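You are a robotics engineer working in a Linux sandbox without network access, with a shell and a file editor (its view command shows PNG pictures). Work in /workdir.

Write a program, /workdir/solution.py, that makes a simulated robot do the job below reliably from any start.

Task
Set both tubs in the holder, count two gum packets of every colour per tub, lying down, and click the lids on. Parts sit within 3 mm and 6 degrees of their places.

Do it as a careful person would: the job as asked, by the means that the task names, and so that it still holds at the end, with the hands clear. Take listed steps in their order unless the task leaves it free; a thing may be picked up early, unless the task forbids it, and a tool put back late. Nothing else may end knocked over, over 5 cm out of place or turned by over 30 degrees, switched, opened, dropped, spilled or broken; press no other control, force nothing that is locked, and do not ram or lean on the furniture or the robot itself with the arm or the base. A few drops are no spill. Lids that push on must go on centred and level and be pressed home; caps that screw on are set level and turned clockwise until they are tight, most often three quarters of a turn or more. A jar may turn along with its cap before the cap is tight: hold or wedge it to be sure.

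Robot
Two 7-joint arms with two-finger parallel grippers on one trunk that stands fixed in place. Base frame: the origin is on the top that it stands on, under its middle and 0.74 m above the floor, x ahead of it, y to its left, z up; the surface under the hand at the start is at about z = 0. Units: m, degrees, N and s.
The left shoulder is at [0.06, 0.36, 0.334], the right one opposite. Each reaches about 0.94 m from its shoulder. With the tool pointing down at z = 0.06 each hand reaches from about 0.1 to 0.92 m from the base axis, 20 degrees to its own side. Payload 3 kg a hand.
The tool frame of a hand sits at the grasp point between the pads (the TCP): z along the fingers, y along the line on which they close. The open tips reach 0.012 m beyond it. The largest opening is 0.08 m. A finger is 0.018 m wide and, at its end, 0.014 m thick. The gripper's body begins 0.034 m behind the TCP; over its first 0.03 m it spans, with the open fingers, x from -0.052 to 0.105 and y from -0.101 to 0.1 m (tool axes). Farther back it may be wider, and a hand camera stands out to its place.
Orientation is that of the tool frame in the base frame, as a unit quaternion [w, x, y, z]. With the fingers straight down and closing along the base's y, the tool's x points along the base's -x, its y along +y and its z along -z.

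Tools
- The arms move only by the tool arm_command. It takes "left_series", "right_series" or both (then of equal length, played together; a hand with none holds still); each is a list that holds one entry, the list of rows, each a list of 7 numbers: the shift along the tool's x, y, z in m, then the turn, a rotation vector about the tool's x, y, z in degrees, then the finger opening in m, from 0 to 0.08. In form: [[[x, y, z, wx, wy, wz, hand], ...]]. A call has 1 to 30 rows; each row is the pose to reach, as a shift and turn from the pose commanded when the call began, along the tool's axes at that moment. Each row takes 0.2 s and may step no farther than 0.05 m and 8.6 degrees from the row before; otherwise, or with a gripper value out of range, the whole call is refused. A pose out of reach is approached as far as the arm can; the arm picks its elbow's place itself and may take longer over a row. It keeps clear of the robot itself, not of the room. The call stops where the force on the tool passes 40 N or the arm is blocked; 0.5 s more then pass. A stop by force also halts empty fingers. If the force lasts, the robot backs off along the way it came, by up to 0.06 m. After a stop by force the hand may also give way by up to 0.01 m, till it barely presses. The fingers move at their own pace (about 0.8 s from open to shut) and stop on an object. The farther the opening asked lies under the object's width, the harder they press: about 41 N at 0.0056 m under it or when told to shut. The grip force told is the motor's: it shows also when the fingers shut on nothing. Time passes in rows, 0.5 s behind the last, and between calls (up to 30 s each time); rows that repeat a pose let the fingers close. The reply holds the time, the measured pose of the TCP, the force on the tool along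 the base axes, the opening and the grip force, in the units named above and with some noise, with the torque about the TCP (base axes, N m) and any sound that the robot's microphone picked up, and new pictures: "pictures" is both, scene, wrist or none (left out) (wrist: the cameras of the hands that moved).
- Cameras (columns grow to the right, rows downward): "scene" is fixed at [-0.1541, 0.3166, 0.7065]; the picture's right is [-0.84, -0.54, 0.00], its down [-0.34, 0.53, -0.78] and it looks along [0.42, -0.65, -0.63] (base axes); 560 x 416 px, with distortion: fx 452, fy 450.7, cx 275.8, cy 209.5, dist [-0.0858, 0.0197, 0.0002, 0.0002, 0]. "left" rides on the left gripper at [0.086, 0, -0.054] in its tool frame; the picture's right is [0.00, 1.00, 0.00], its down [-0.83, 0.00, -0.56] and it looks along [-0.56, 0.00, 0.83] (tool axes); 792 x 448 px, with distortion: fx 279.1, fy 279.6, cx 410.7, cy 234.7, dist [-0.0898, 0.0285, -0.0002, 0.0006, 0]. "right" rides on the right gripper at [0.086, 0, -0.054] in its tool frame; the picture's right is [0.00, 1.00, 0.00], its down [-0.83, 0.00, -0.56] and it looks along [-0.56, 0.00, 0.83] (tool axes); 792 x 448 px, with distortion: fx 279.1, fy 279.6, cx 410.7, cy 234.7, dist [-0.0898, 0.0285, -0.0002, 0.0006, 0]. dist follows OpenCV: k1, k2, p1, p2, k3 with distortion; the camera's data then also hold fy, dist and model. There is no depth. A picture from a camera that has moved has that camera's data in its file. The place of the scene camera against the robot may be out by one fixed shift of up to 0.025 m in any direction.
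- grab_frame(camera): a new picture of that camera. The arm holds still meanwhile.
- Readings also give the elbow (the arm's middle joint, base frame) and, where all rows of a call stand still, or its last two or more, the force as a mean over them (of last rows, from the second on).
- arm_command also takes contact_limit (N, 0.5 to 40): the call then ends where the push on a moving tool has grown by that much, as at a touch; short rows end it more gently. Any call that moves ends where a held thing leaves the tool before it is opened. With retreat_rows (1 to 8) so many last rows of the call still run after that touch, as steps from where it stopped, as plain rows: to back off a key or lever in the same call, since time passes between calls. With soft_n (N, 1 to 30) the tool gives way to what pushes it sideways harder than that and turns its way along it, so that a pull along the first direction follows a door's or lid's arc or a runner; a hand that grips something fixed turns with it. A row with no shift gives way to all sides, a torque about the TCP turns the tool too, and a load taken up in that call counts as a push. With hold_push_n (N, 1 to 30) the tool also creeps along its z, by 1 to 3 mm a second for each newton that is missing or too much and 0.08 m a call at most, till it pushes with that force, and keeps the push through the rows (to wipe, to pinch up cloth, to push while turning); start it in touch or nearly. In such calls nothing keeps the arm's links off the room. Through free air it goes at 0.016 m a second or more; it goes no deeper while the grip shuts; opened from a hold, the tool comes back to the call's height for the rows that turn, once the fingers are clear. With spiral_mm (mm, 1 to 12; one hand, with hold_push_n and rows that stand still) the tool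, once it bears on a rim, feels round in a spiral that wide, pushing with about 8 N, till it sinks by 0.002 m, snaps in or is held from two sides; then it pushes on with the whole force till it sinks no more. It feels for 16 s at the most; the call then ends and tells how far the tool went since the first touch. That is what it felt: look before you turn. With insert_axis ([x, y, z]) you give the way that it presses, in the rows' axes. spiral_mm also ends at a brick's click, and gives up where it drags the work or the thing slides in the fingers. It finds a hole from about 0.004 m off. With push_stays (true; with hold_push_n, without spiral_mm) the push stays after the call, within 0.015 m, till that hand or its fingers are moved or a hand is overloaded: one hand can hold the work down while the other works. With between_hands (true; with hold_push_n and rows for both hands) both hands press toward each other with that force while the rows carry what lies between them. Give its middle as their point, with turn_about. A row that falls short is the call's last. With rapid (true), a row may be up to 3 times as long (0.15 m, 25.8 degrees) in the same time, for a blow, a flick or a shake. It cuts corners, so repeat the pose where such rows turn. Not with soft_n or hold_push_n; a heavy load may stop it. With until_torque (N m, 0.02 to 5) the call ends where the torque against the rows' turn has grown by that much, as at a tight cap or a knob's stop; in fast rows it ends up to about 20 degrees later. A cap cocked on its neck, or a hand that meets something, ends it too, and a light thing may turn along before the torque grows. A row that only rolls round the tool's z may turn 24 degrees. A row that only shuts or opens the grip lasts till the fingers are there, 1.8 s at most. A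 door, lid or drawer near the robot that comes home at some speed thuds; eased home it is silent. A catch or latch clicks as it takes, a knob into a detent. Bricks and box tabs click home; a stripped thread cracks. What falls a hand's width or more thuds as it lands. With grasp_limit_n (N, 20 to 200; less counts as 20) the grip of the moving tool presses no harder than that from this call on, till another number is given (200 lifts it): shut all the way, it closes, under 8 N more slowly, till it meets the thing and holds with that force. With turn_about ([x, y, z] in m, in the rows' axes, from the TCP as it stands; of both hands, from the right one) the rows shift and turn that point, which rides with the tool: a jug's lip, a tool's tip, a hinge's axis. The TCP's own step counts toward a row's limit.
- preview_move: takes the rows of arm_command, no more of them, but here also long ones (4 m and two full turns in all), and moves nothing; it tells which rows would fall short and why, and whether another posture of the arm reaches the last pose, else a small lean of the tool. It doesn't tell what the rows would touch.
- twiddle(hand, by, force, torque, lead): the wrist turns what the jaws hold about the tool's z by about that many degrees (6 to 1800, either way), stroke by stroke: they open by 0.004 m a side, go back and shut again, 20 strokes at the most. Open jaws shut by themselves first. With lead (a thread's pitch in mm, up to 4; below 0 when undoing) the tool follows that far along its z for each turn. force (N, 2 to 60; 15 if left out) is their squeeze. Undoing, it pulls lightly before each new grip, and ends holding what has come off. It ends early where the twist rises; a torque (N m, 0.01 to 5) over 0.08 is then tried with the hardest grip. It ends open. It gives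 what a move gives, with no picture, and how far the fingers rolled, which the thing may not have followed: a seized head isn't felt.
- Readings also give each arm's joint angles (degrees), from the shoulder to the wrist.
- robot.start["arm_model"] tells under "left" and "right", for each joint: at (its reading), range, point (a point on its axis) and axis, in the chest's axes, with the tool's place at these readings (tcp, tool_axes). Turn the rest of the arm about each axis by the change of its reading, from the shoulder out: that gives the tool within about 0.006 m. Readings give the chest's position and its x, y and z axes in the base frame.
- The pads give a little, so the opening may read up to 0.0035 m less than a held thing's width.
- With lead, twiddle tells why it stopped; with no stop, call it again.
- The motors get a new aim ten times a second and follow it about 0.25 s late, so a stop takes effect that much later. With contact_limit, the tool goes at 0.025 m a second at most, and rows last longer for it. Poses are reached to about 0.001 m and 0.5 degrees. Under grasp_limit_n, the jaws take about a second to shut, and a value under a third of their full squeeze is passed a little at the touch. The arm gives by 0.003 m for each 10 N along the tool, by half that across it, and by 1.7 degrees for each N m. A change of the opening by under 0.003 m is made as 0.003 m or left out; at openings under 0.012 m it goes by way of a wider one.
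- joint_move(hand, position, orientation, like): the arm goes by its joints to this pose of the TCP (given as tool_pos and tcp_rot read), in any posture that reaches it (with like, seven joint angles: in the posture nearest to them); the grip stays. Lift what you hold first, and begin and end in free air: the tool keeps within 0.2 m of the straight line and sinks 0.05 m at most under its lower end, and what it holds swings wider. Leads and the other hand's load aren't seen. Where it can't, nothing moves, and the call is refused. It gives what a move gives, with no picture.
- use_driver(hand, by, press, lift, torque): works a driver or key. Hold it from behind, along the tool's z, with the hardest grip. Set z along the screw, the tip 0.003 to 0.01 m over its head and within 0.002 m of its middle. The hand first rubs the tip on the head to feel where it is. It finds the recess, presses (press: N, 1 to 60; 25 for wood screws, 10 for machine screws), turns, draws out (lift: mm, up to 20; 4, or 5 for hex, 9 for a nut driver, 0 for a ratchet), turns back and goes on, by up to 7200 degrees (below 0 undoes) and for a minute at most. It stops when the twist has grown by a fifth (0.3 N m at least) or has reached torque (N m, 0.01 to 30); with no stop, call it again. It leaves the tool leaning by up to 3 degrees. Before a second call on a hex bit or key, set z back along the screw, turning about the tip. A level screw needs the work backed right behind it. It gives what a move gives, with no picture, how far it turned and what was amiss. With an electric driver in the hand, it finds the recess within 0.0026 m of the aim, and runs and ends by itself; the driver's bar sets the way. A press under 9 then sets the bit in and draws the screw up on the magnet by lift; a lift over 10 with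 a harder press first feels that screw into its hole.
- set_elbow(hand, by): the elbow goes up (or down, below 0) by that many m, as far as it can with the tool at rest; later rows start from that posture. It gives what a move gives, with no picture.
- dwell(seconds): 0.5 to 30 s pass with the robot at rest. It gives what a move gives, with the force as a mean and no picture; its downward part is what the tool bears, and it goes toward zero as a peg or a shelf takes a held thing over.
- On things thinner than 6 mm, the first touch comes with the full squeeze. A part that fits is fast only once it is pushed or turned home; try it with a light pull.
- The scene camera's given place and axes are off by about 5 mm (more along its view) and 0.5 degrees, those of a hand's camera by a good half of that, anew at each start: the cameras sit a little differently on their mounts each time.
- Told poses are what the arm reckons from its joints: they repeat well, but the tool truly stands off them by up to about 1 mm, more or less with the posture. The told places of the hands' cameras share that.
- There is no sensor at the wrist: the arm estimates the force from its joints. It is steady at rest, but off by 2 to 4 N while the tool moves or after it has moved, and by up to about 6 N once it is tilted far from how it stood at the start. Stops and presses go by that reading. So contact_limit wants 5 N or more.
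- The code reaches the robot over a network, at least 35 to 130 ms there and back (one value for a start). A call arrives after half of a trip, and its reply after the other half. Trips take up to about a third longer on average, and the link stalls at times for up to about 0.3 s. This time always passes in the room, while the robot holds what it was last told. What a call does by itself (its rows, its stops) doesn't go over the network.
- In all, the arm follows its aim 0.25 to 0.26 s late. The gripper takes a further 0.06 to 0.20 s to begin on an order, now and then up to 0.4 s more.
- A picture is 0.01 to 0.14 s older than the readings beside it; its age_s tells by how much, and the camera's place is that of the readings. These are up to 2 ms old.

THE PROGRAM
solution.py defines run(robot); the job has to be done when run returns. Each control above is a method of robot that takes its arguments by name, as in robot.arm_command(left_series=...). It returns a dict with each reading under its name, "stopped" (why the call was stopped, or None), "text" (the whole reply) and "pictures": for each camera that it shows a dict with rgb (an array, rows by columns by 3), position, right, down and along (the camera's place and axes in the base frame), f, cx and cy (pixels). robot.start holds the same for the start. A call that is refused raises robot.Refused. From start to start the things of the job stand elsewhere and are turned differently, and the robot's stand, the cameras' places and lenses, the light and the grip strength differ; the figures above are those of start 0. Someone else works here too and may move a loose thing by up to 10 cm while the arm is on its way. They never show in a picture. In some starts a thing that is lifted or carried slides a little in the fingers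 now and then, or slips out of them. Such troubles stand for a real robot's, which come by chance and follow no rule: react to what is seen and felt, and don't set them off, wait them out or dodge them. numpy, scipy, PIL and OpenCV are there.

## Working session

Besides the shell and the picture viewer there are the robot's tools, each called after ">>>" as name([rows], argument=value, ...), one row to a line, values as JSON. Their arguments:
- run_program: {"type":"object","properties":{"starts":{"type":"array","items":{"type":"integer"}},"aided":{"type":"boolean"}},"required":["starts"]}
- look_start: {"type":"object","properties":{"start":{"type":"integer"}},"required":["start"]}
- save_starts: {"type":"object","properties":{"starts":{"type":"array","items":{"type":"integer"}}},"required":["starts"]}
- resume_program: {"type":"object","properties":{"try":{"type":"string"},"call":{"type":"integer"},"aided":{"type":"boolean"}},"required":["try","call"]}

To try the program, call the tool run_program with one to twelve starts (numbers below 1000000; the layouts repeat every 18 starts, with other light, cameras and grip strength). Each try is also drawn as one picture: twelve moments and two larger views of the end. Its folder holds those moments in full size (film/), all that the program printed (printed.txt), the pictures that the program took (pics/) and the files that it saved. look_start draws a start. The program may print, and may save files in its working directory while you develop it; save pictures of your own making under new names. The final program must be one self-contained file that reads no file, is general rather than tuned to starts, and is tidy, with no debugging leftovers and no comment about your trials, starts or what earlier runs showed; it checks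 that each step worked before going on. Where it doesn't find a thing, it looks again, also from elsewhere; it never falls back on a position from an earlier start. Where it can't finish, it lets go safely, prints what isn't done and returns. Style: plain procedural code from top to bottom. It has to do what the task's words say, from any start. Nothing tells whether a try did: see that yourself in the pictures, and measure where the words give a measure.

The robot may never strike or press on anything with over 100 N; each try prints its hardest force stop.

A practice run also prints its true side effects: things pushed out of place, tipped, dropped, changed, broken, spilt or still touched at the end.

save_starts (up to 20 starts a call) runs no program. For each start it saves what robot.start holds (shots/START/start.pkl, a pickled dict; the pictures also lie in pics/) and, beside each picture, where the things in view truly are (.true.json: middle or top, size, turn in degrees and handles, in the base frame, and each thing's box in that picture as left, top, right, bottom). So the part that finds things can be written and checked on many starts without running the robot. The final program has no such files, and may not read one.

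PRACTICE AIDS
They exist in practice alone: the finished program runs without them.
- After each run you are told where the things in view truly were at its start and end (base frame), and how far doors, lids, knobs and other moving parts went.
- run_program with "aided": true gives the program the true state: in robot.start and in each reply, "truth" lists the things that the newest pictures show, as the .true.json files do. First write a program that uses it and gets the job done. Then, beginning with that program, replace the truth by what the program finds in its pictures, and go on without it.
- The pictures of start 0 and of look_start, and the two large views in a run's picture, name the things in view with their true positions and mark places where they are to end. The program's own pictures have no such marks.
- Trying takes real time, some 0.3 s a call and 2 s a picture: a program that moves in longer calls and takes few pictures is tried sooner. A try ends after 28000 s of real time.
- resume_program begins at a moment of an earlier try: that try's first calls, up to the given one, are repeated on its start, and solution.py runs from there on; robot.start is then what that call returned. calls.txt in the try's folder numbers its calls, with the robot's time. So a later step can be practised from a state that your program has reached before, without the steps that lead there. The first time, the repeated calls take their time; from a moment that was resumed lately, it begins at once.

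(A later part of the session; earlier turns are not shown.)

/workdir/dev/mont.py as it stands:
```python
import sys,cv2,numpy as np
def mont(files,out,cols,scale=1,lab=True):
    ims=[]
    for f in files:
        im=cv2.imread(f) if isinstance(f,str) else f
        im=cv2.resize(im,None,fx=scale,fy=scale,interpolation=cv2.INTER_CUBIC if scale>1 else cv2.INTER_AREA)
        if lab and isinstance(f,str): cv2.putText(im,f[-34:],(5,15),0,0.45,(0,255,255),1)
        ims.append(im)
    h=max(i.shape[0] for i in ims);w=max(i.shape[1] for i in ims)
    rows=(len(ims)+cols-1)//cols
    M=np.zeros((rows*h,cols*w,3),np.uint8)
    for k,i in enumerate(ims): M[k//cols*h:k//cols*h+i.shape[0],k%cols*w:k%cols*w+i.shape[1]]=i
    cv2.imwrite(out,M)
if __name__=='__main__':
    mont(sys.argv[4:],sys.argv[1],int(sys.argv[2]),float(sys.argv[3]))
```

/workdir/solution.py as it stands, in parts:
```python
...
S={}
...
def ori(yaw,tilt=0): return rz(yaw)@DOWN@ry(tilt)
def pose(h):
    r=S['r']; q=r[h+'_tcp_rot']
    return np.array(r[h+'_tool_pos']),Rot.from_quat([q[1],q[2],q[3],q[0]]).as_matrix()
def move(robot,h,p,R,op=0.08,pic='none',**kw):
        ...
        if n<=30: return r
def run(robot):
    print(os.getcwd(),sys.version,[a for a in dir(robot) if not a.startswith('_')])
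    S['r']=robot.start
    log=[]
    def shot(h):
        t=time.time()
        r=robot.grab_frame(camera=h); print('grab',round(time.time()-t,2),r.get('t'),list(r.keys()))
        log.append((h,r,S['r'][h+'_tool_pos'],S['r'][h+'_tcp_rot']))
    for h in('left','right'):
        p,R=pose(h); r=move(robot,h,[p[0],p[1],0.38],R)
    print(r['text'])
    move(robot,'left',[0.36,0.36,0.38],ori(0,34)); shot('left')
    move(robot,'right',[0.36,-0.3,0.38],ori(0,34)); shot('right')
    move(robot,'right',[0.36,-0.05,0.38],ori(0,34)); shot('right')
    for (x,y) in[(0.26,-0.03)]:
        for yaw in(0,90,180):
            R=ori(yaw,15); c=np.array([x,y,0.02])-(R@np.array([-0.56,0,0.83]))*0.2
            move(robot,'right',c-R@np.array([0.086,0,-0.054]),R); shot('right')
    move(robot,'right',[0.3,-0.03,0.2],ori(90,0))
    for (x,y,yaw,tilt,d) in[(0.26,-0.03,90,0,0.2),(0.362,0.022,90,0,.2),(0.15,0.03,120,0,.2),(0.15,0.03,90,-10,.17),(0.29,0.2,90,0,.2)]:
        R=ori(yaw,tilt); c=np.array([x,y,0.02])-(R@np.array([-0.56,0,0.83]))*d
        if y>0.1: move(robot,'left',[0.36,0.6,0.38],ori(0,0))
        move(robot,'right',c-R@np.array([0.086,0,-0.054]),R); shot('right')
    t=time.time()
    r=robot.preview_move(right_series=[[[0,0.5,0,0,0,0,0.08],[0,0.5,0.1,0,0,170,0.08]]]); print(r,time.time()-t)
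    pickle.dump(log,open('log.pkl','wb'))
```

```bash
cd /workdir; ls -R runs/003_start5 | head -70; cut -c1-700 runs/003_start5/printed.txt; head -c 1500 runs/003_start5/calls.txt
```

```text
runs/003_start5:
calls.txt
film
film.png
log.pkl
pics
printed.txt
solution.py

runs/003_start5/film:
00_0s.png
01_6s.png
02_6s.png
03_12s.png
04_12s.png
05_18s.png
06_18s.png
07_23s.png
08_23s.png
09_28s.png
10_28s.png
11_30s.png

runs/003_start5/pics:
000_left.json
000_left.png
000_right.json
000_right.png
000_scene.json
000_scene.png
004_left.json
004_left.png
007_right.json
007_right.png
009_right.json
009_right.png
012_right.json
012_right.png
014_right.json
014_right.png
017_right.json
017_right.png
020_right.json
020_right.png
023_right.json
023_right.png
025_right.json
025_right.png
027_right.json
027_right.png
031_right.json
031_right.png
/workdir/runs/003_start5 3.13.15 (main, Aug  5 2026, 12:25:43) [GCC 15.3.0] ['Refused', 'start']
left n 3 t 1.2 real 0.72 err [-0.7 -0.2  0. ] [0. 0. 0.] None [-1.3, -5.8, 0.1, 118.1, 0.0, 67.7, -1.2] [0.9, 0.0, -1.2]
right n 4 t 2.5 real 0.63 err [-0.4  0.   0.5] [ 0.   -0.11  0.  ] None [1.5, -7.9, -1.4, 120.4, -0.2, 67.4, 0.2] [1.3, -1.0, -3.1]
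t: 2.5
left_tool_pos: [0.585, 0.3708, 0.3796]
left_tcp_rot: [0.0, 0.0, 1.0, 0.0]
left_ft_force: [0.6, 0.0, -0.8]
left_wrist_torque: [0.16, -0.19, 0.14]
left_opening: 0.08
left_gripper_force: 0.1
left_joint angles: [-1.3, -5.7, 0.1, 118.1, 0.0, 67.7, -1.2]
left_elbow: [0.1111, 0.3612, 0.657]
right_tool_pos: [0.5731, -0.36, 0.3805]
right_tcp_rot: [0.001, 0.0, 1.0, 0.0]
right_ft_force: [1.3, -1.0, -3.1]
right_wrist_torque: [0.16, 0.37, 0.1]
right_opening: 0.08
right_gripper_force: 0.1
right_joint angles: [1.5, -7.9, -1.4, 120.4, -0.2, 67.4, 0.2]
right_elbow: [0.098, -0.361, 0.6579]
right joints allow a turn about the tool's z of: [120.0, -210.0]
chest position: [-0.0001, 0.0001, 0.3341]
chest axes: [[1.0, 0.0, 0.0], [0.0, 1.0, 0.0], [0.0, 0.0, 1.0]]
left n 6 t 4.3 real 1.03 err [0.2 0.7 0.6] [ 0.14 -0.17  0.08] None [-0.8, -22.8, 0.7, 133.1, 0.0, 103.5, -0.2] [3.6, 0.5, 0.0]
grab 0.97 None ['stopped', 'text', 'taken', 'truth', 'pictures']
right n 6 t 6.1 real 0.75 err [ 0.1 -0.3  0. ] [-0.11 -0.39  0.03] None [5.0, -22.3, 2.7, 132.7, 5.0, 102.9, 6.8] [-1.3, -0.4, -0.6]
grab 1.06 None ['stopped', 'text', 'taken', 'truth', 'pictures']
right n 7 t 8.9 real 1.29 err [ 0.2 -0.6  0.3] [0.25 0.19 0.04] None [16.3, -5.5, 19.1, 116.6, 20.9, 97.4, 32.1] [-1.3, -1.6, -0.4]
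grab 0.83 None ['stopped', 'text', 'taken', 'truth', 'pictures']
right n 7 t 11.7 real 1.55 err [-0.8  0.6 -0.4] [0.   0.17 0.  ] None [24.5, -0.5, 30.9, 152.0, 20.5, 39.0, 38.2] [0.8, 1.1, 0.6]
grab 1.08 None ['stopped', 'text', 'taken', 'truth', 'pictures']
right n 12 t 14.7 real 1.64 err [-0.3  0.2 -0. ] [-0.27  0.04  0.32] None [27.3, 1.6, 33.8, 148.8, -11.9, 44.0, -19.4] [-0.8, -0.7, -1.8]
grab 0.8 None ['stopped', 'text', 'taken', 'truth', 'pictures']
right n 12 t 17.7 real 1.59 err [0.4 0.1 0.5] [-0.01 -0.06  0.11] None [28.9, -5.8, 30.5, 161.8, -33.7, 18.3, -89.0] [0.3, -0.9, -1.1]
grab 1.03 None ['stopped', 'text', 'taken', 'truth', 'pictures']
right n 12 t 20.7 real 1.51 err [ 0.5 -1.1  0.6] [ 0.41 -0.08 -0.81] None [28.8, -12.7, 26.1, 153.6, 9.3, 37.8, -42.3] [0.0, 1.4, -2.7]
right n 3 t 21.9 real 0.6 err [-0.7 -0.6 -1.1] [-0.24 -0.08  0.32] None [29.8, -7.2, 29.0, 162.8, 8.2, 23.9, -39.2] [-0.2, -0.9, -0.2]
grab 0.78 None ['stopped', 'text', 'taken', 'truth', 'pictures']
right n 3 t 23.1 real 0.74 err [ 0.9  0.5 -0.2] [-0.08  0.24  0.  ] None [23.9, 8.5, 24.8, 143.6, -7.0, 29.1, -35.3] [0.5, -0.1, -2.2]
grab 0.93 None ['stopped', 'text', 'taken', 'truth', 'pictures']
right n 6 t 24.9 real 0.93 err [-1.2 -0.5  0. ] [ 0.13 -0.47 -0.1 ] None [37.0, -5.3, 39.3, 159.9, 7.3, 24.3, -50.4] [0.6, -1.4, -2.0]
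grab 0.96 None ['stopped', 'text', 'taken', 'truth', 'pictures']
right n 4 t 26.4 real 0.61 err [ 0.7 -0.2  0.4] [-0.1   0.64  0.14] None [37.9, 1.2, 41.5, 165.1, 20.5, 4.6, -31.1] [1.0, -0.4, 0.5]
grab 0.73 None ['stopped', 'text', 'taken', 'truth', 'pictures']
left n 6 t 28.2 real 1.23 err [-0.3  0.3 -0.5] [-0.46  0.23  0.11] None [-12.0, -33.6, -23.1, 141.4, -12.9, 70.9, -27.1] [-0.6, -0.5, 1.1]
right n 6 t 29.9 real 1.49 err [1.3 0.1 0.4] [ 0.    0.16 -0.08] None [42.9, 24.3, 23.8, 120.1, -15.3, 38.5, -13.0] [-1.7, -0.7, -0.7]
grab 0.79 None ['stopped', 'text', 'taken', 'truth', 'pictures']
{'stopped': None, 'text': 'right hand would fall short: row 1, 2 (row 1: the arm would meet the other arm; short by 0.324 m and 0.0 degrees; another posture of the arm reaches the last pose)', 'right hand would fall short': 'row 1, 2 (row 1: the arm would meet the other arm; short by 0.324 m and 0.0 degrees; another posture of the arm reaches the last pose)', 'truth': [{'name': 'clear gum tub', 'centre': [0.362, 0.022, 0.033], 'size': [0.078, 0.058, 0.066], 'yaw': -7.0, 'tilt': 0, 'foot_top_z': [0.0, 0.066]}, {'name': 'thick gum packet', 'centre': [0.208, -0.215, 0.019], 'size': [0.046, 0.021, 0.008], 'yaw': -10.0, 'tilt': 90, 'foot_top_z': [0.008, 0.029]}, {'name': 'thick gum packet', 'cent
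1 1.2 s arm_command
2 2.5 s arm_command
3 4.3 s arm_command
4 4.3 s grab_frame
5 6.1 s arm_command
6 6.2 s grab_frame
7 8.9 s arm_command
8 8.9 s grab_frame
9 11.7 s arm_command
10 11.7 s grab_frame
11 14.7 s arm_command
12 14.7 s grab_frame
13 17.7 s arm_command
14 17.8 s grab_frame
15 20.7 s arm_command
16 21.9 s arm_command
17 21.9 s grab_frame
18 23.1 s arm_command
19 23.2 s grab_frame
20 24.9 s arm_command
21 25.0 s grab_frame
22 26.4 s arm_command
23 26.4 s grab_frame
24 28.2 s arm_command
25 29.9 s arm_command
26 30.0 s grab_frame
27 30.1 s preview_move
```

```bash
cd /workdir; python3 dev/mont.py v/a.png 2 1 $(ls runs/003_start5/pics/*.png | tail -n +4 | head -6);  python3 dev/mont.py v/b.png 2 1 $(ls runs/003_start5/pics/*.png | tail -n +10)
```

```text
(no output)
```

View /workdir/v/a.png

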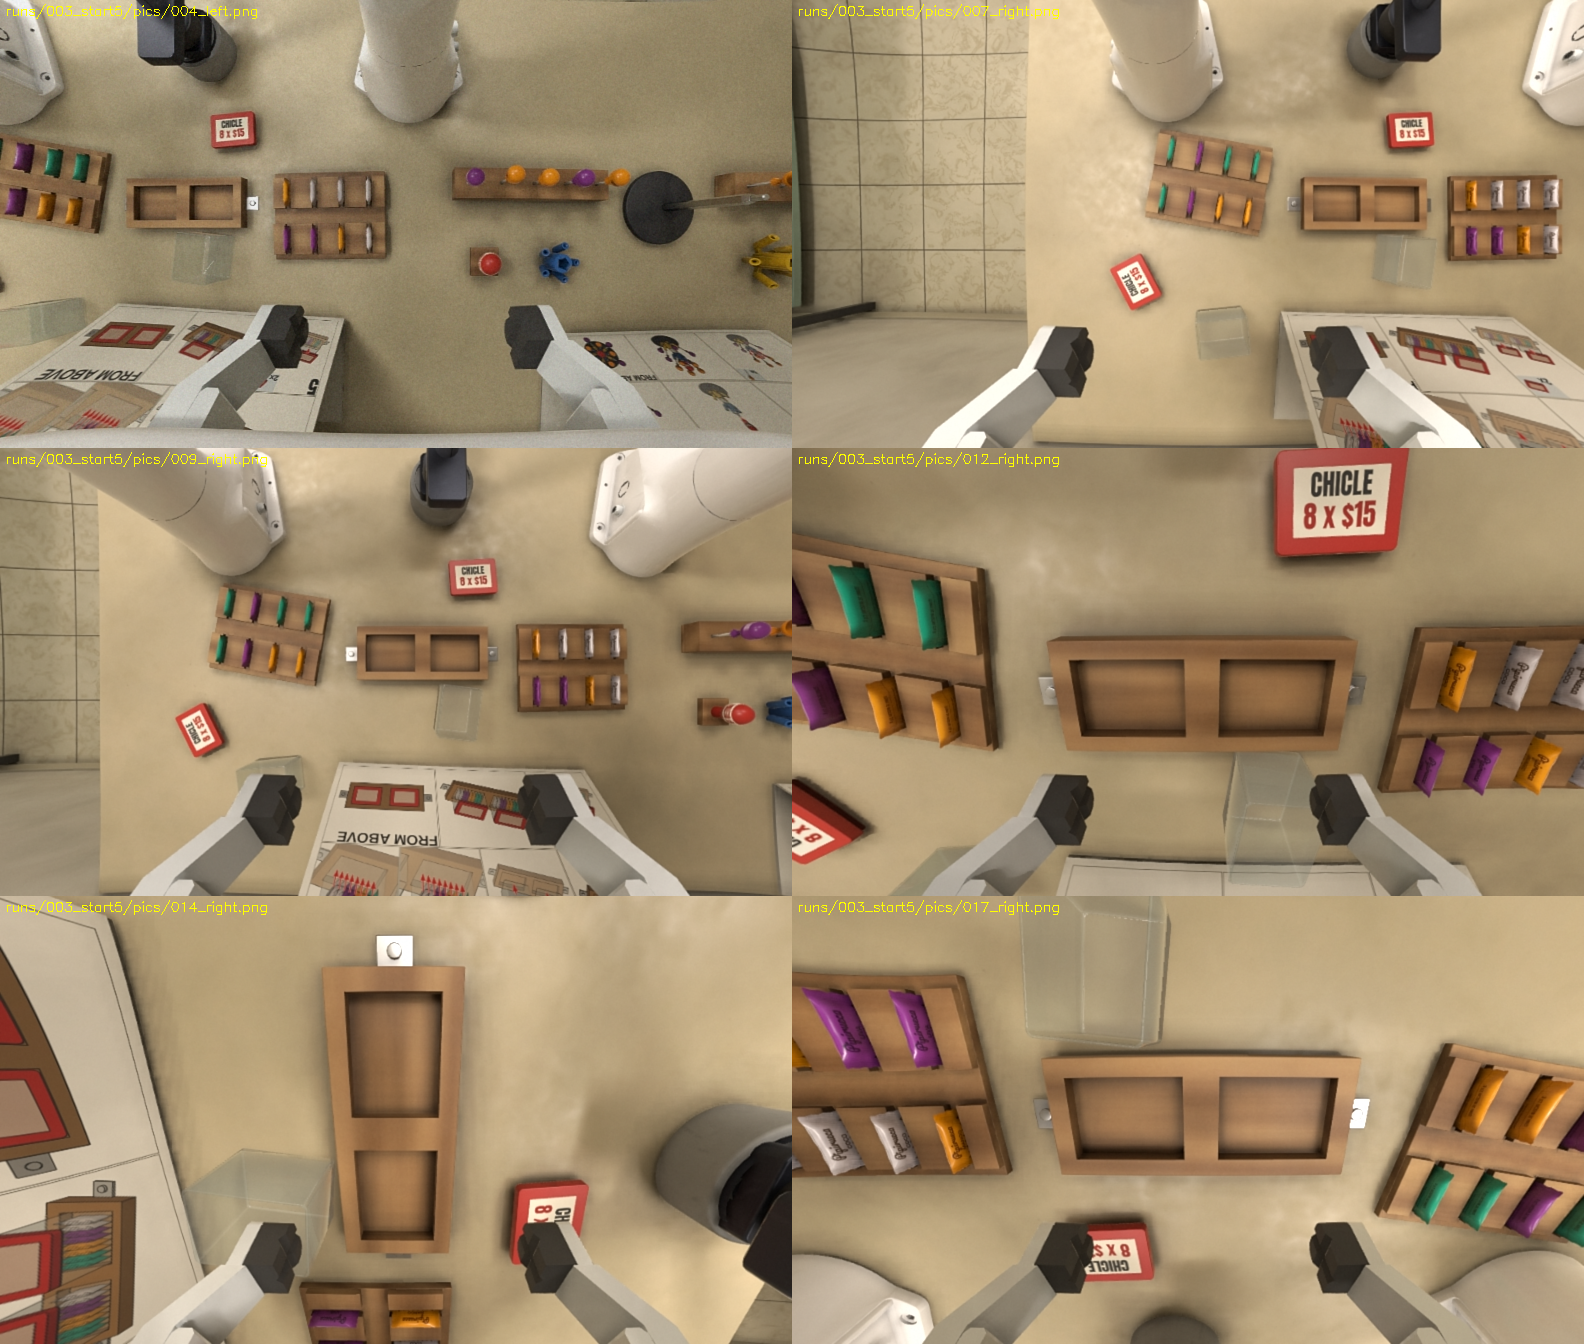

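View /workdir/v/b.png

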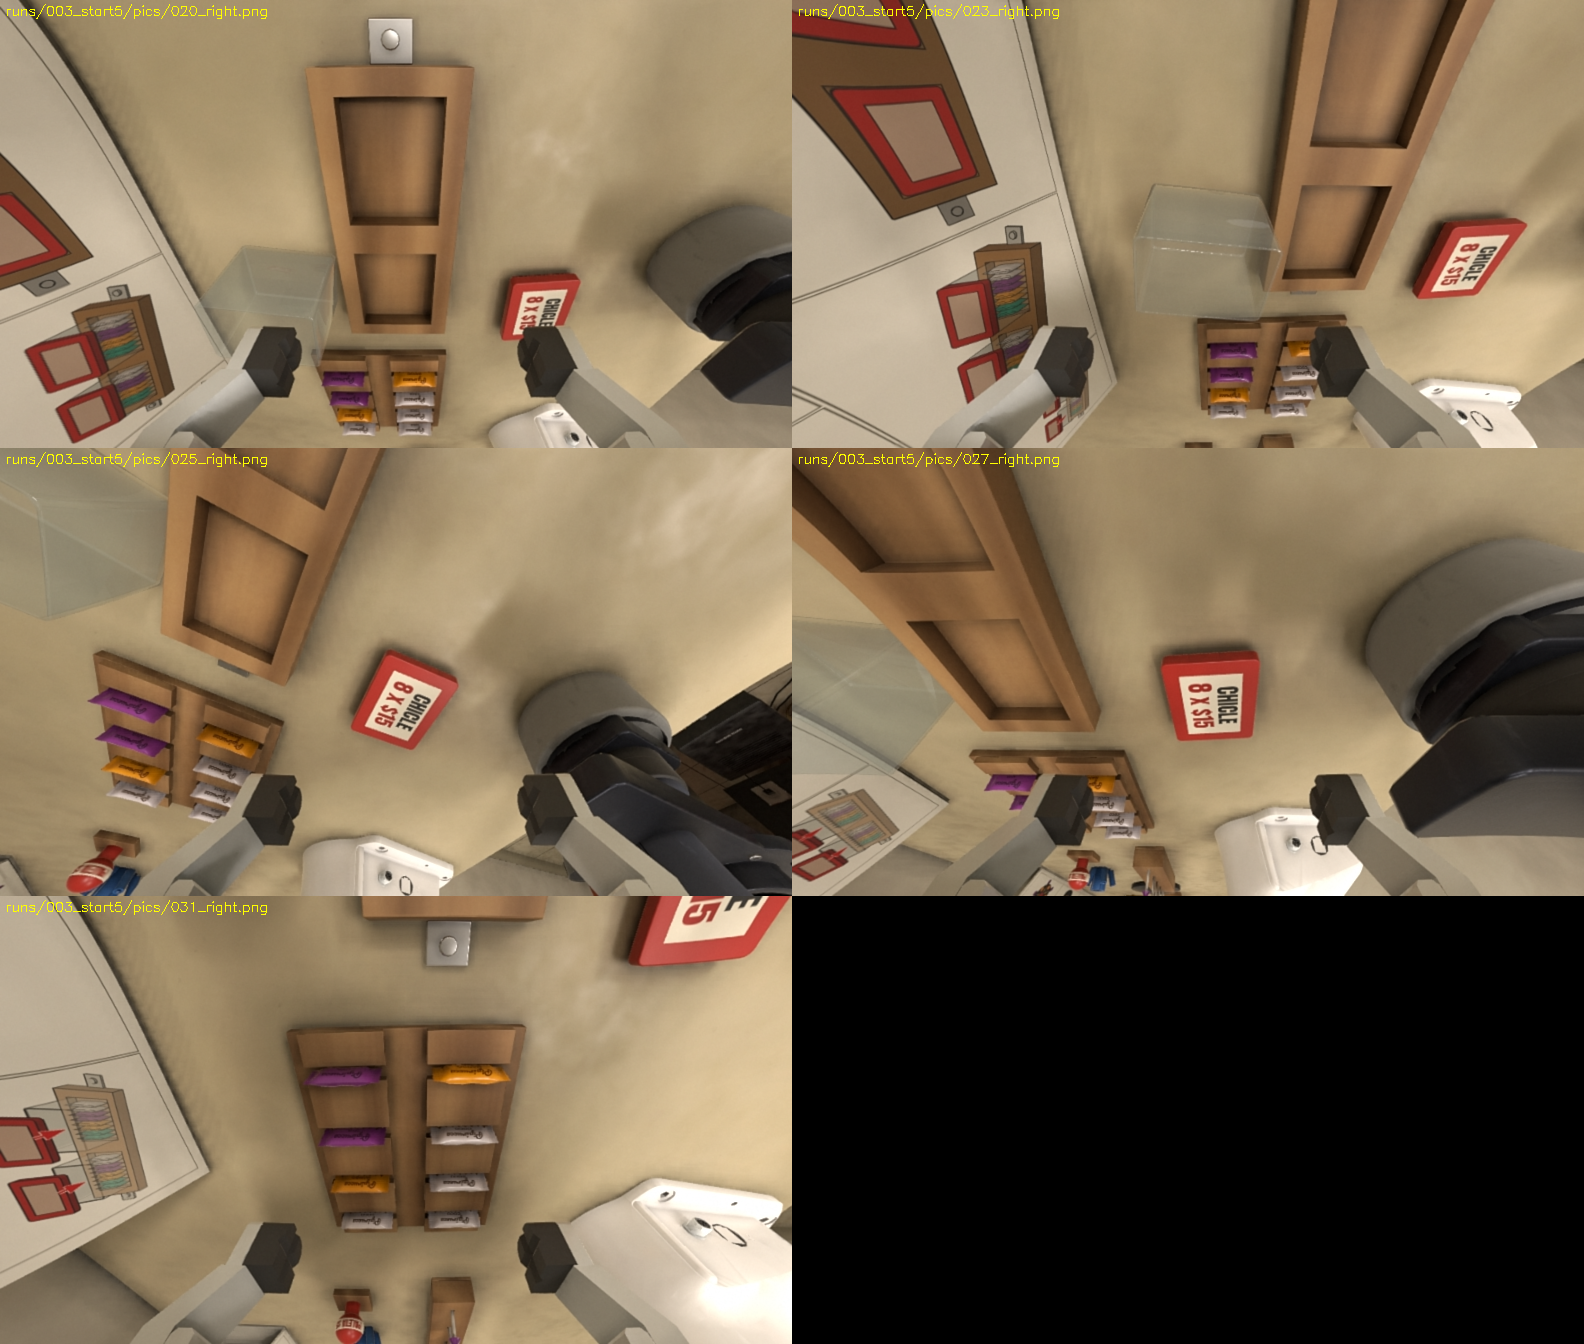

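```bash
cd /workdir; cat > dev/u.py <<'E'
import numpy as np,cv2,json,glob,pickle,sys
sys.path.insert(0,'/workdir/dev')
from mont import mont
def load(f):
    f=f.replace('.png','').replace('.json','')
    c=json.load(open(f+'.json'))
    for k in('position','right','down','along','dist'): c[k]=np.array(c[k],float)
    c['rgb']=cv2.imread(f+'.png')[:,:,::-1].copy()
    return c
def proj(c,P):
    d=np.asarray(P,float)-c['position']
    z=d@c['along']; x=d@c['right']/z; y=d@c['down']/z
    k1,k2,p1,p2,k3=c['dist']; r=x*x+y*y; g=1+r*(k1+r*(k2+r*k3))
    u=x*g+2*p1*x*y+p2*(r+2*x*x); v=y*g+p1*(r+2*y*y)+2*p2*x*y
    out=np.stack([c['f']*u+c['cx'],c['fy']*v+c['cy']],-1)
    out[z<0.01]=-1e4
    return out
def ray(c,uv):
    K=np.array([[c['f'],0,c['cx']],[0,c['fy'],c['cy']],[0,0,1]])
    n=cv2.undistortPointsIter(np.array(uv,float).reshape(-1,1,2),K,c['dist'],None,None,(3,40,1e-9)).reshape(-1,2)
    d=n[:,:1]*c['right']+n[:,1:]*c['down']+c['along']
    return d/np.linalg.norm(d,axis=1)[:,None]
def ortho(c,cx,cy,z,hx,hy,res,grid=0.01):
    # up=+x, left=+y
    xs=cx+hx-np.arange(int(2*hx/res))*res; ys=cy+hy-np.arange(int(2*hy/res))*res
    P=np.stack([*np.meshgrid(xs,ys,indexing='ij'),np.full((len(xs),len(ys)),z)],-1)
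    uv=proj(c,P).astype(np.float32)
    im=cv2.remap(c['rgb'][:,:,::-1].copy(),uv[...,0],uv[...,1],cv2.INTER_CUBIC)
    if grid:
        for x in np.arange(np.ceil(xs[-1]/grid),np.floor(xs[0]/grid)+1)*grid:
            r=int(round((xs[0]-x)/res)); im[min(r,len(xs)-1),::6]=(255,0,0); cv2.putText(im,'%d'%round(x*1000),(0,r),0,0.35,(255,255,0),1)
        for y in np.arange(np.ceil(ys[-1]/grid),np.floor(ys[0]/grid)+1)*grid:
            r=int(round((ys[0]-y)/res)); im[::6,min(r,len(ys)-1)]=(255,0,0); cv2.putText(im,'%d'%round(y*1000),(r,10),0,0.35,(255,255,0),1)
    return im
E
python3 -c "
from dev.u import *
d='runs/003_start5/pics/'
ims=[ortho(load(d+n+'_right'),0.26,-0.03,0.02,0.06,0.15,0.0003) for n in('012','017','014','020')]
mont(ims,'v/a.png',2)
ims=[ortho(load(d+n+'_right'),0.145,0.04,0.012,0.045,0.055,0.0002) for n in('009','012','025','027','023','031')]
mont(ims,'v/b.png',3)
"
```

```text
(no output)
```

View /workdir/v/a.png

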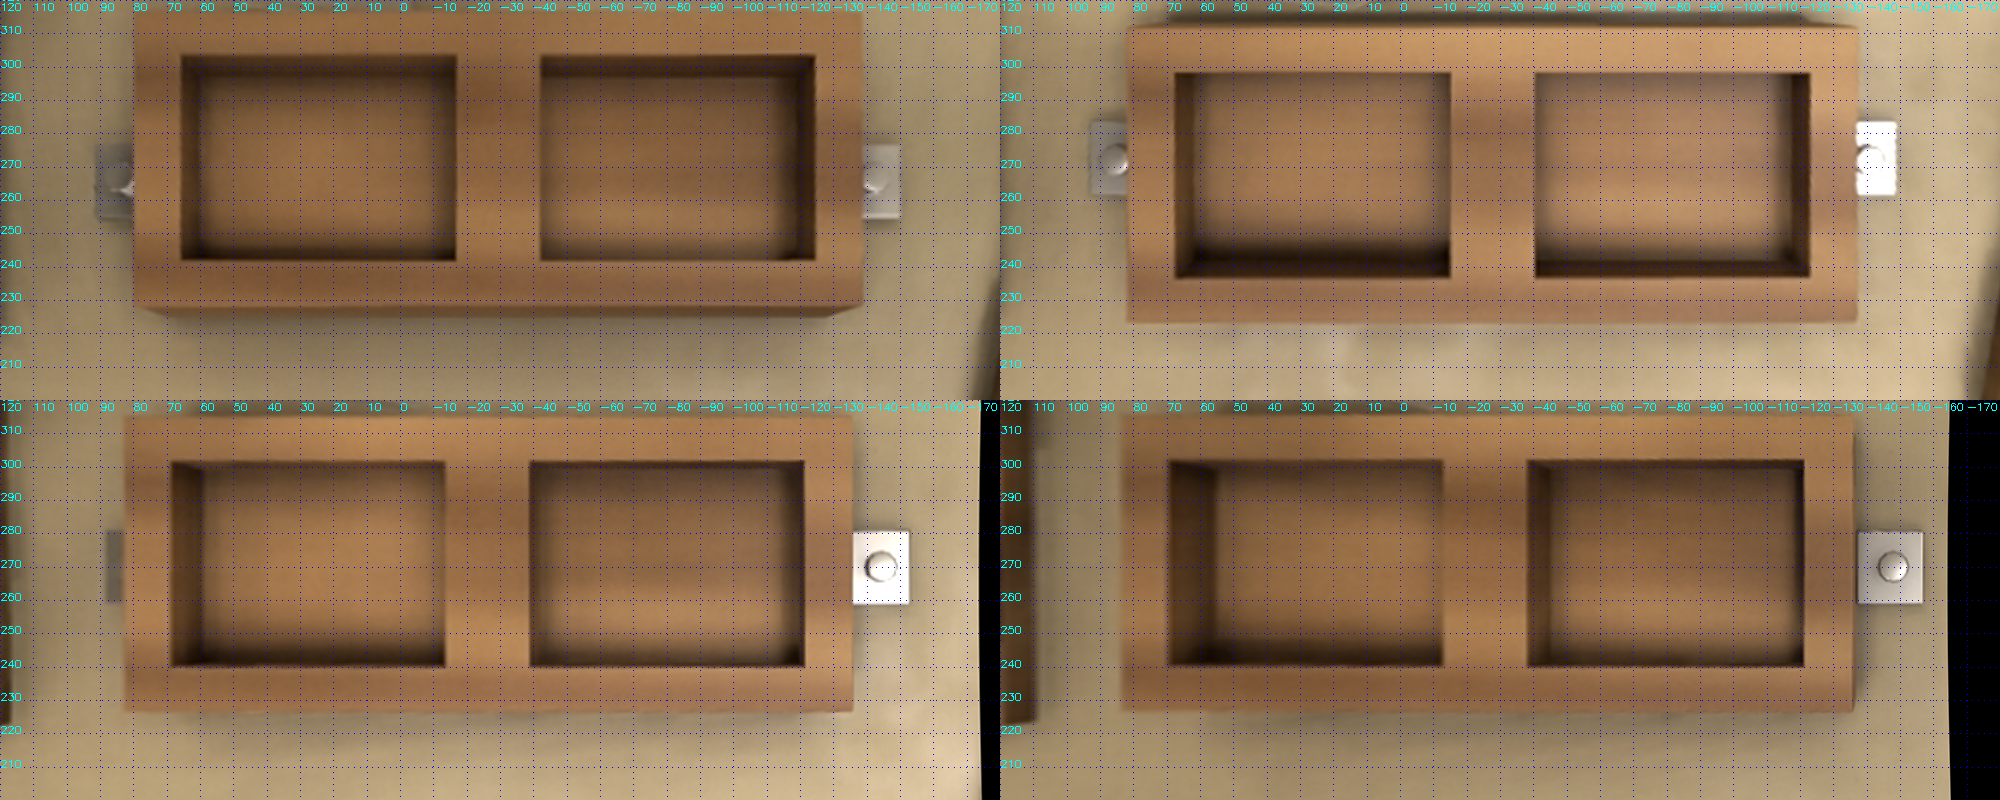

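View /workdir/v/b.png

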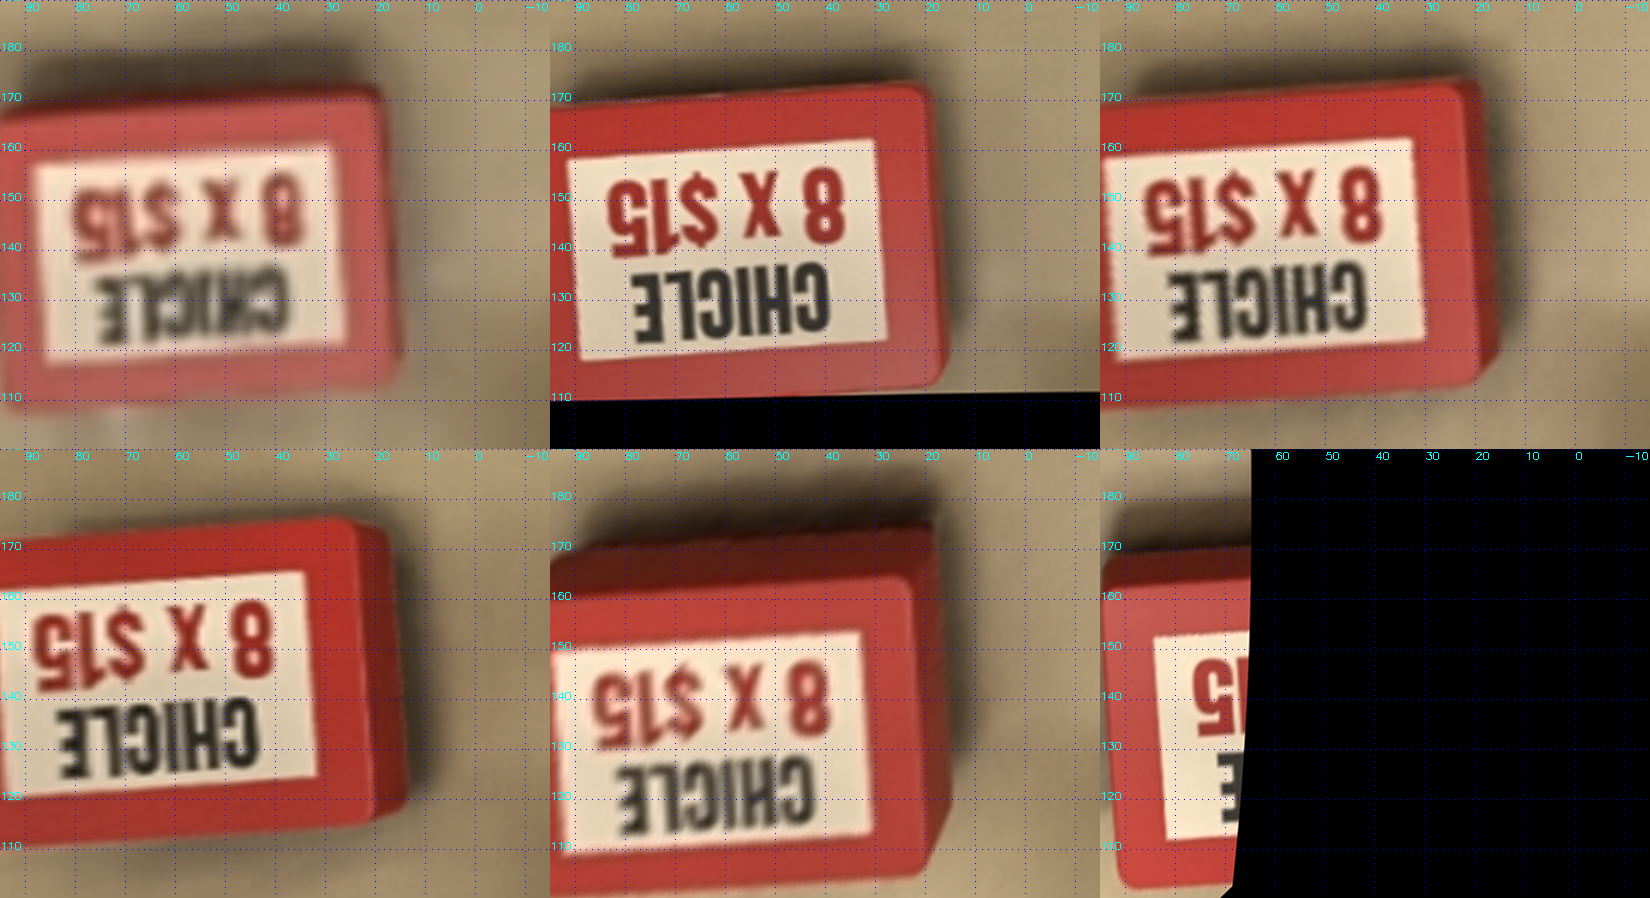

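```bash
cd /workdir; python3 - <<'E'
s=open('solution.py').read()
s=s[:s.index('def run(robot)')]+'''def run(robot):
    S['r']=robot.start
    log=[]
    def shot(h):
        r=robot.grab_frame(camera=h)
        log.append((h,r['pictures'][h],S['r'][h+'_tool_pos'],S['r'][h+'_tcp_rot'],S['r'][h+'_joint angles']))
    for h in('left','right'):
        p,R=pose(h); r=move(robot,h,[p[0],p[1],0.42],R)
    for h,y in(('left',0.42),('right',-0.12),('right',-0.40),('left',0.14),('right',-0.68)):
        move(robot,h,[0.36,y,0.44],ori(0,22)); shot(h)
    pickle.dump(log,open('log.pkl','wb'))
'''
open('solution.py','w').write(s)
E
```

```text
(no output)
```

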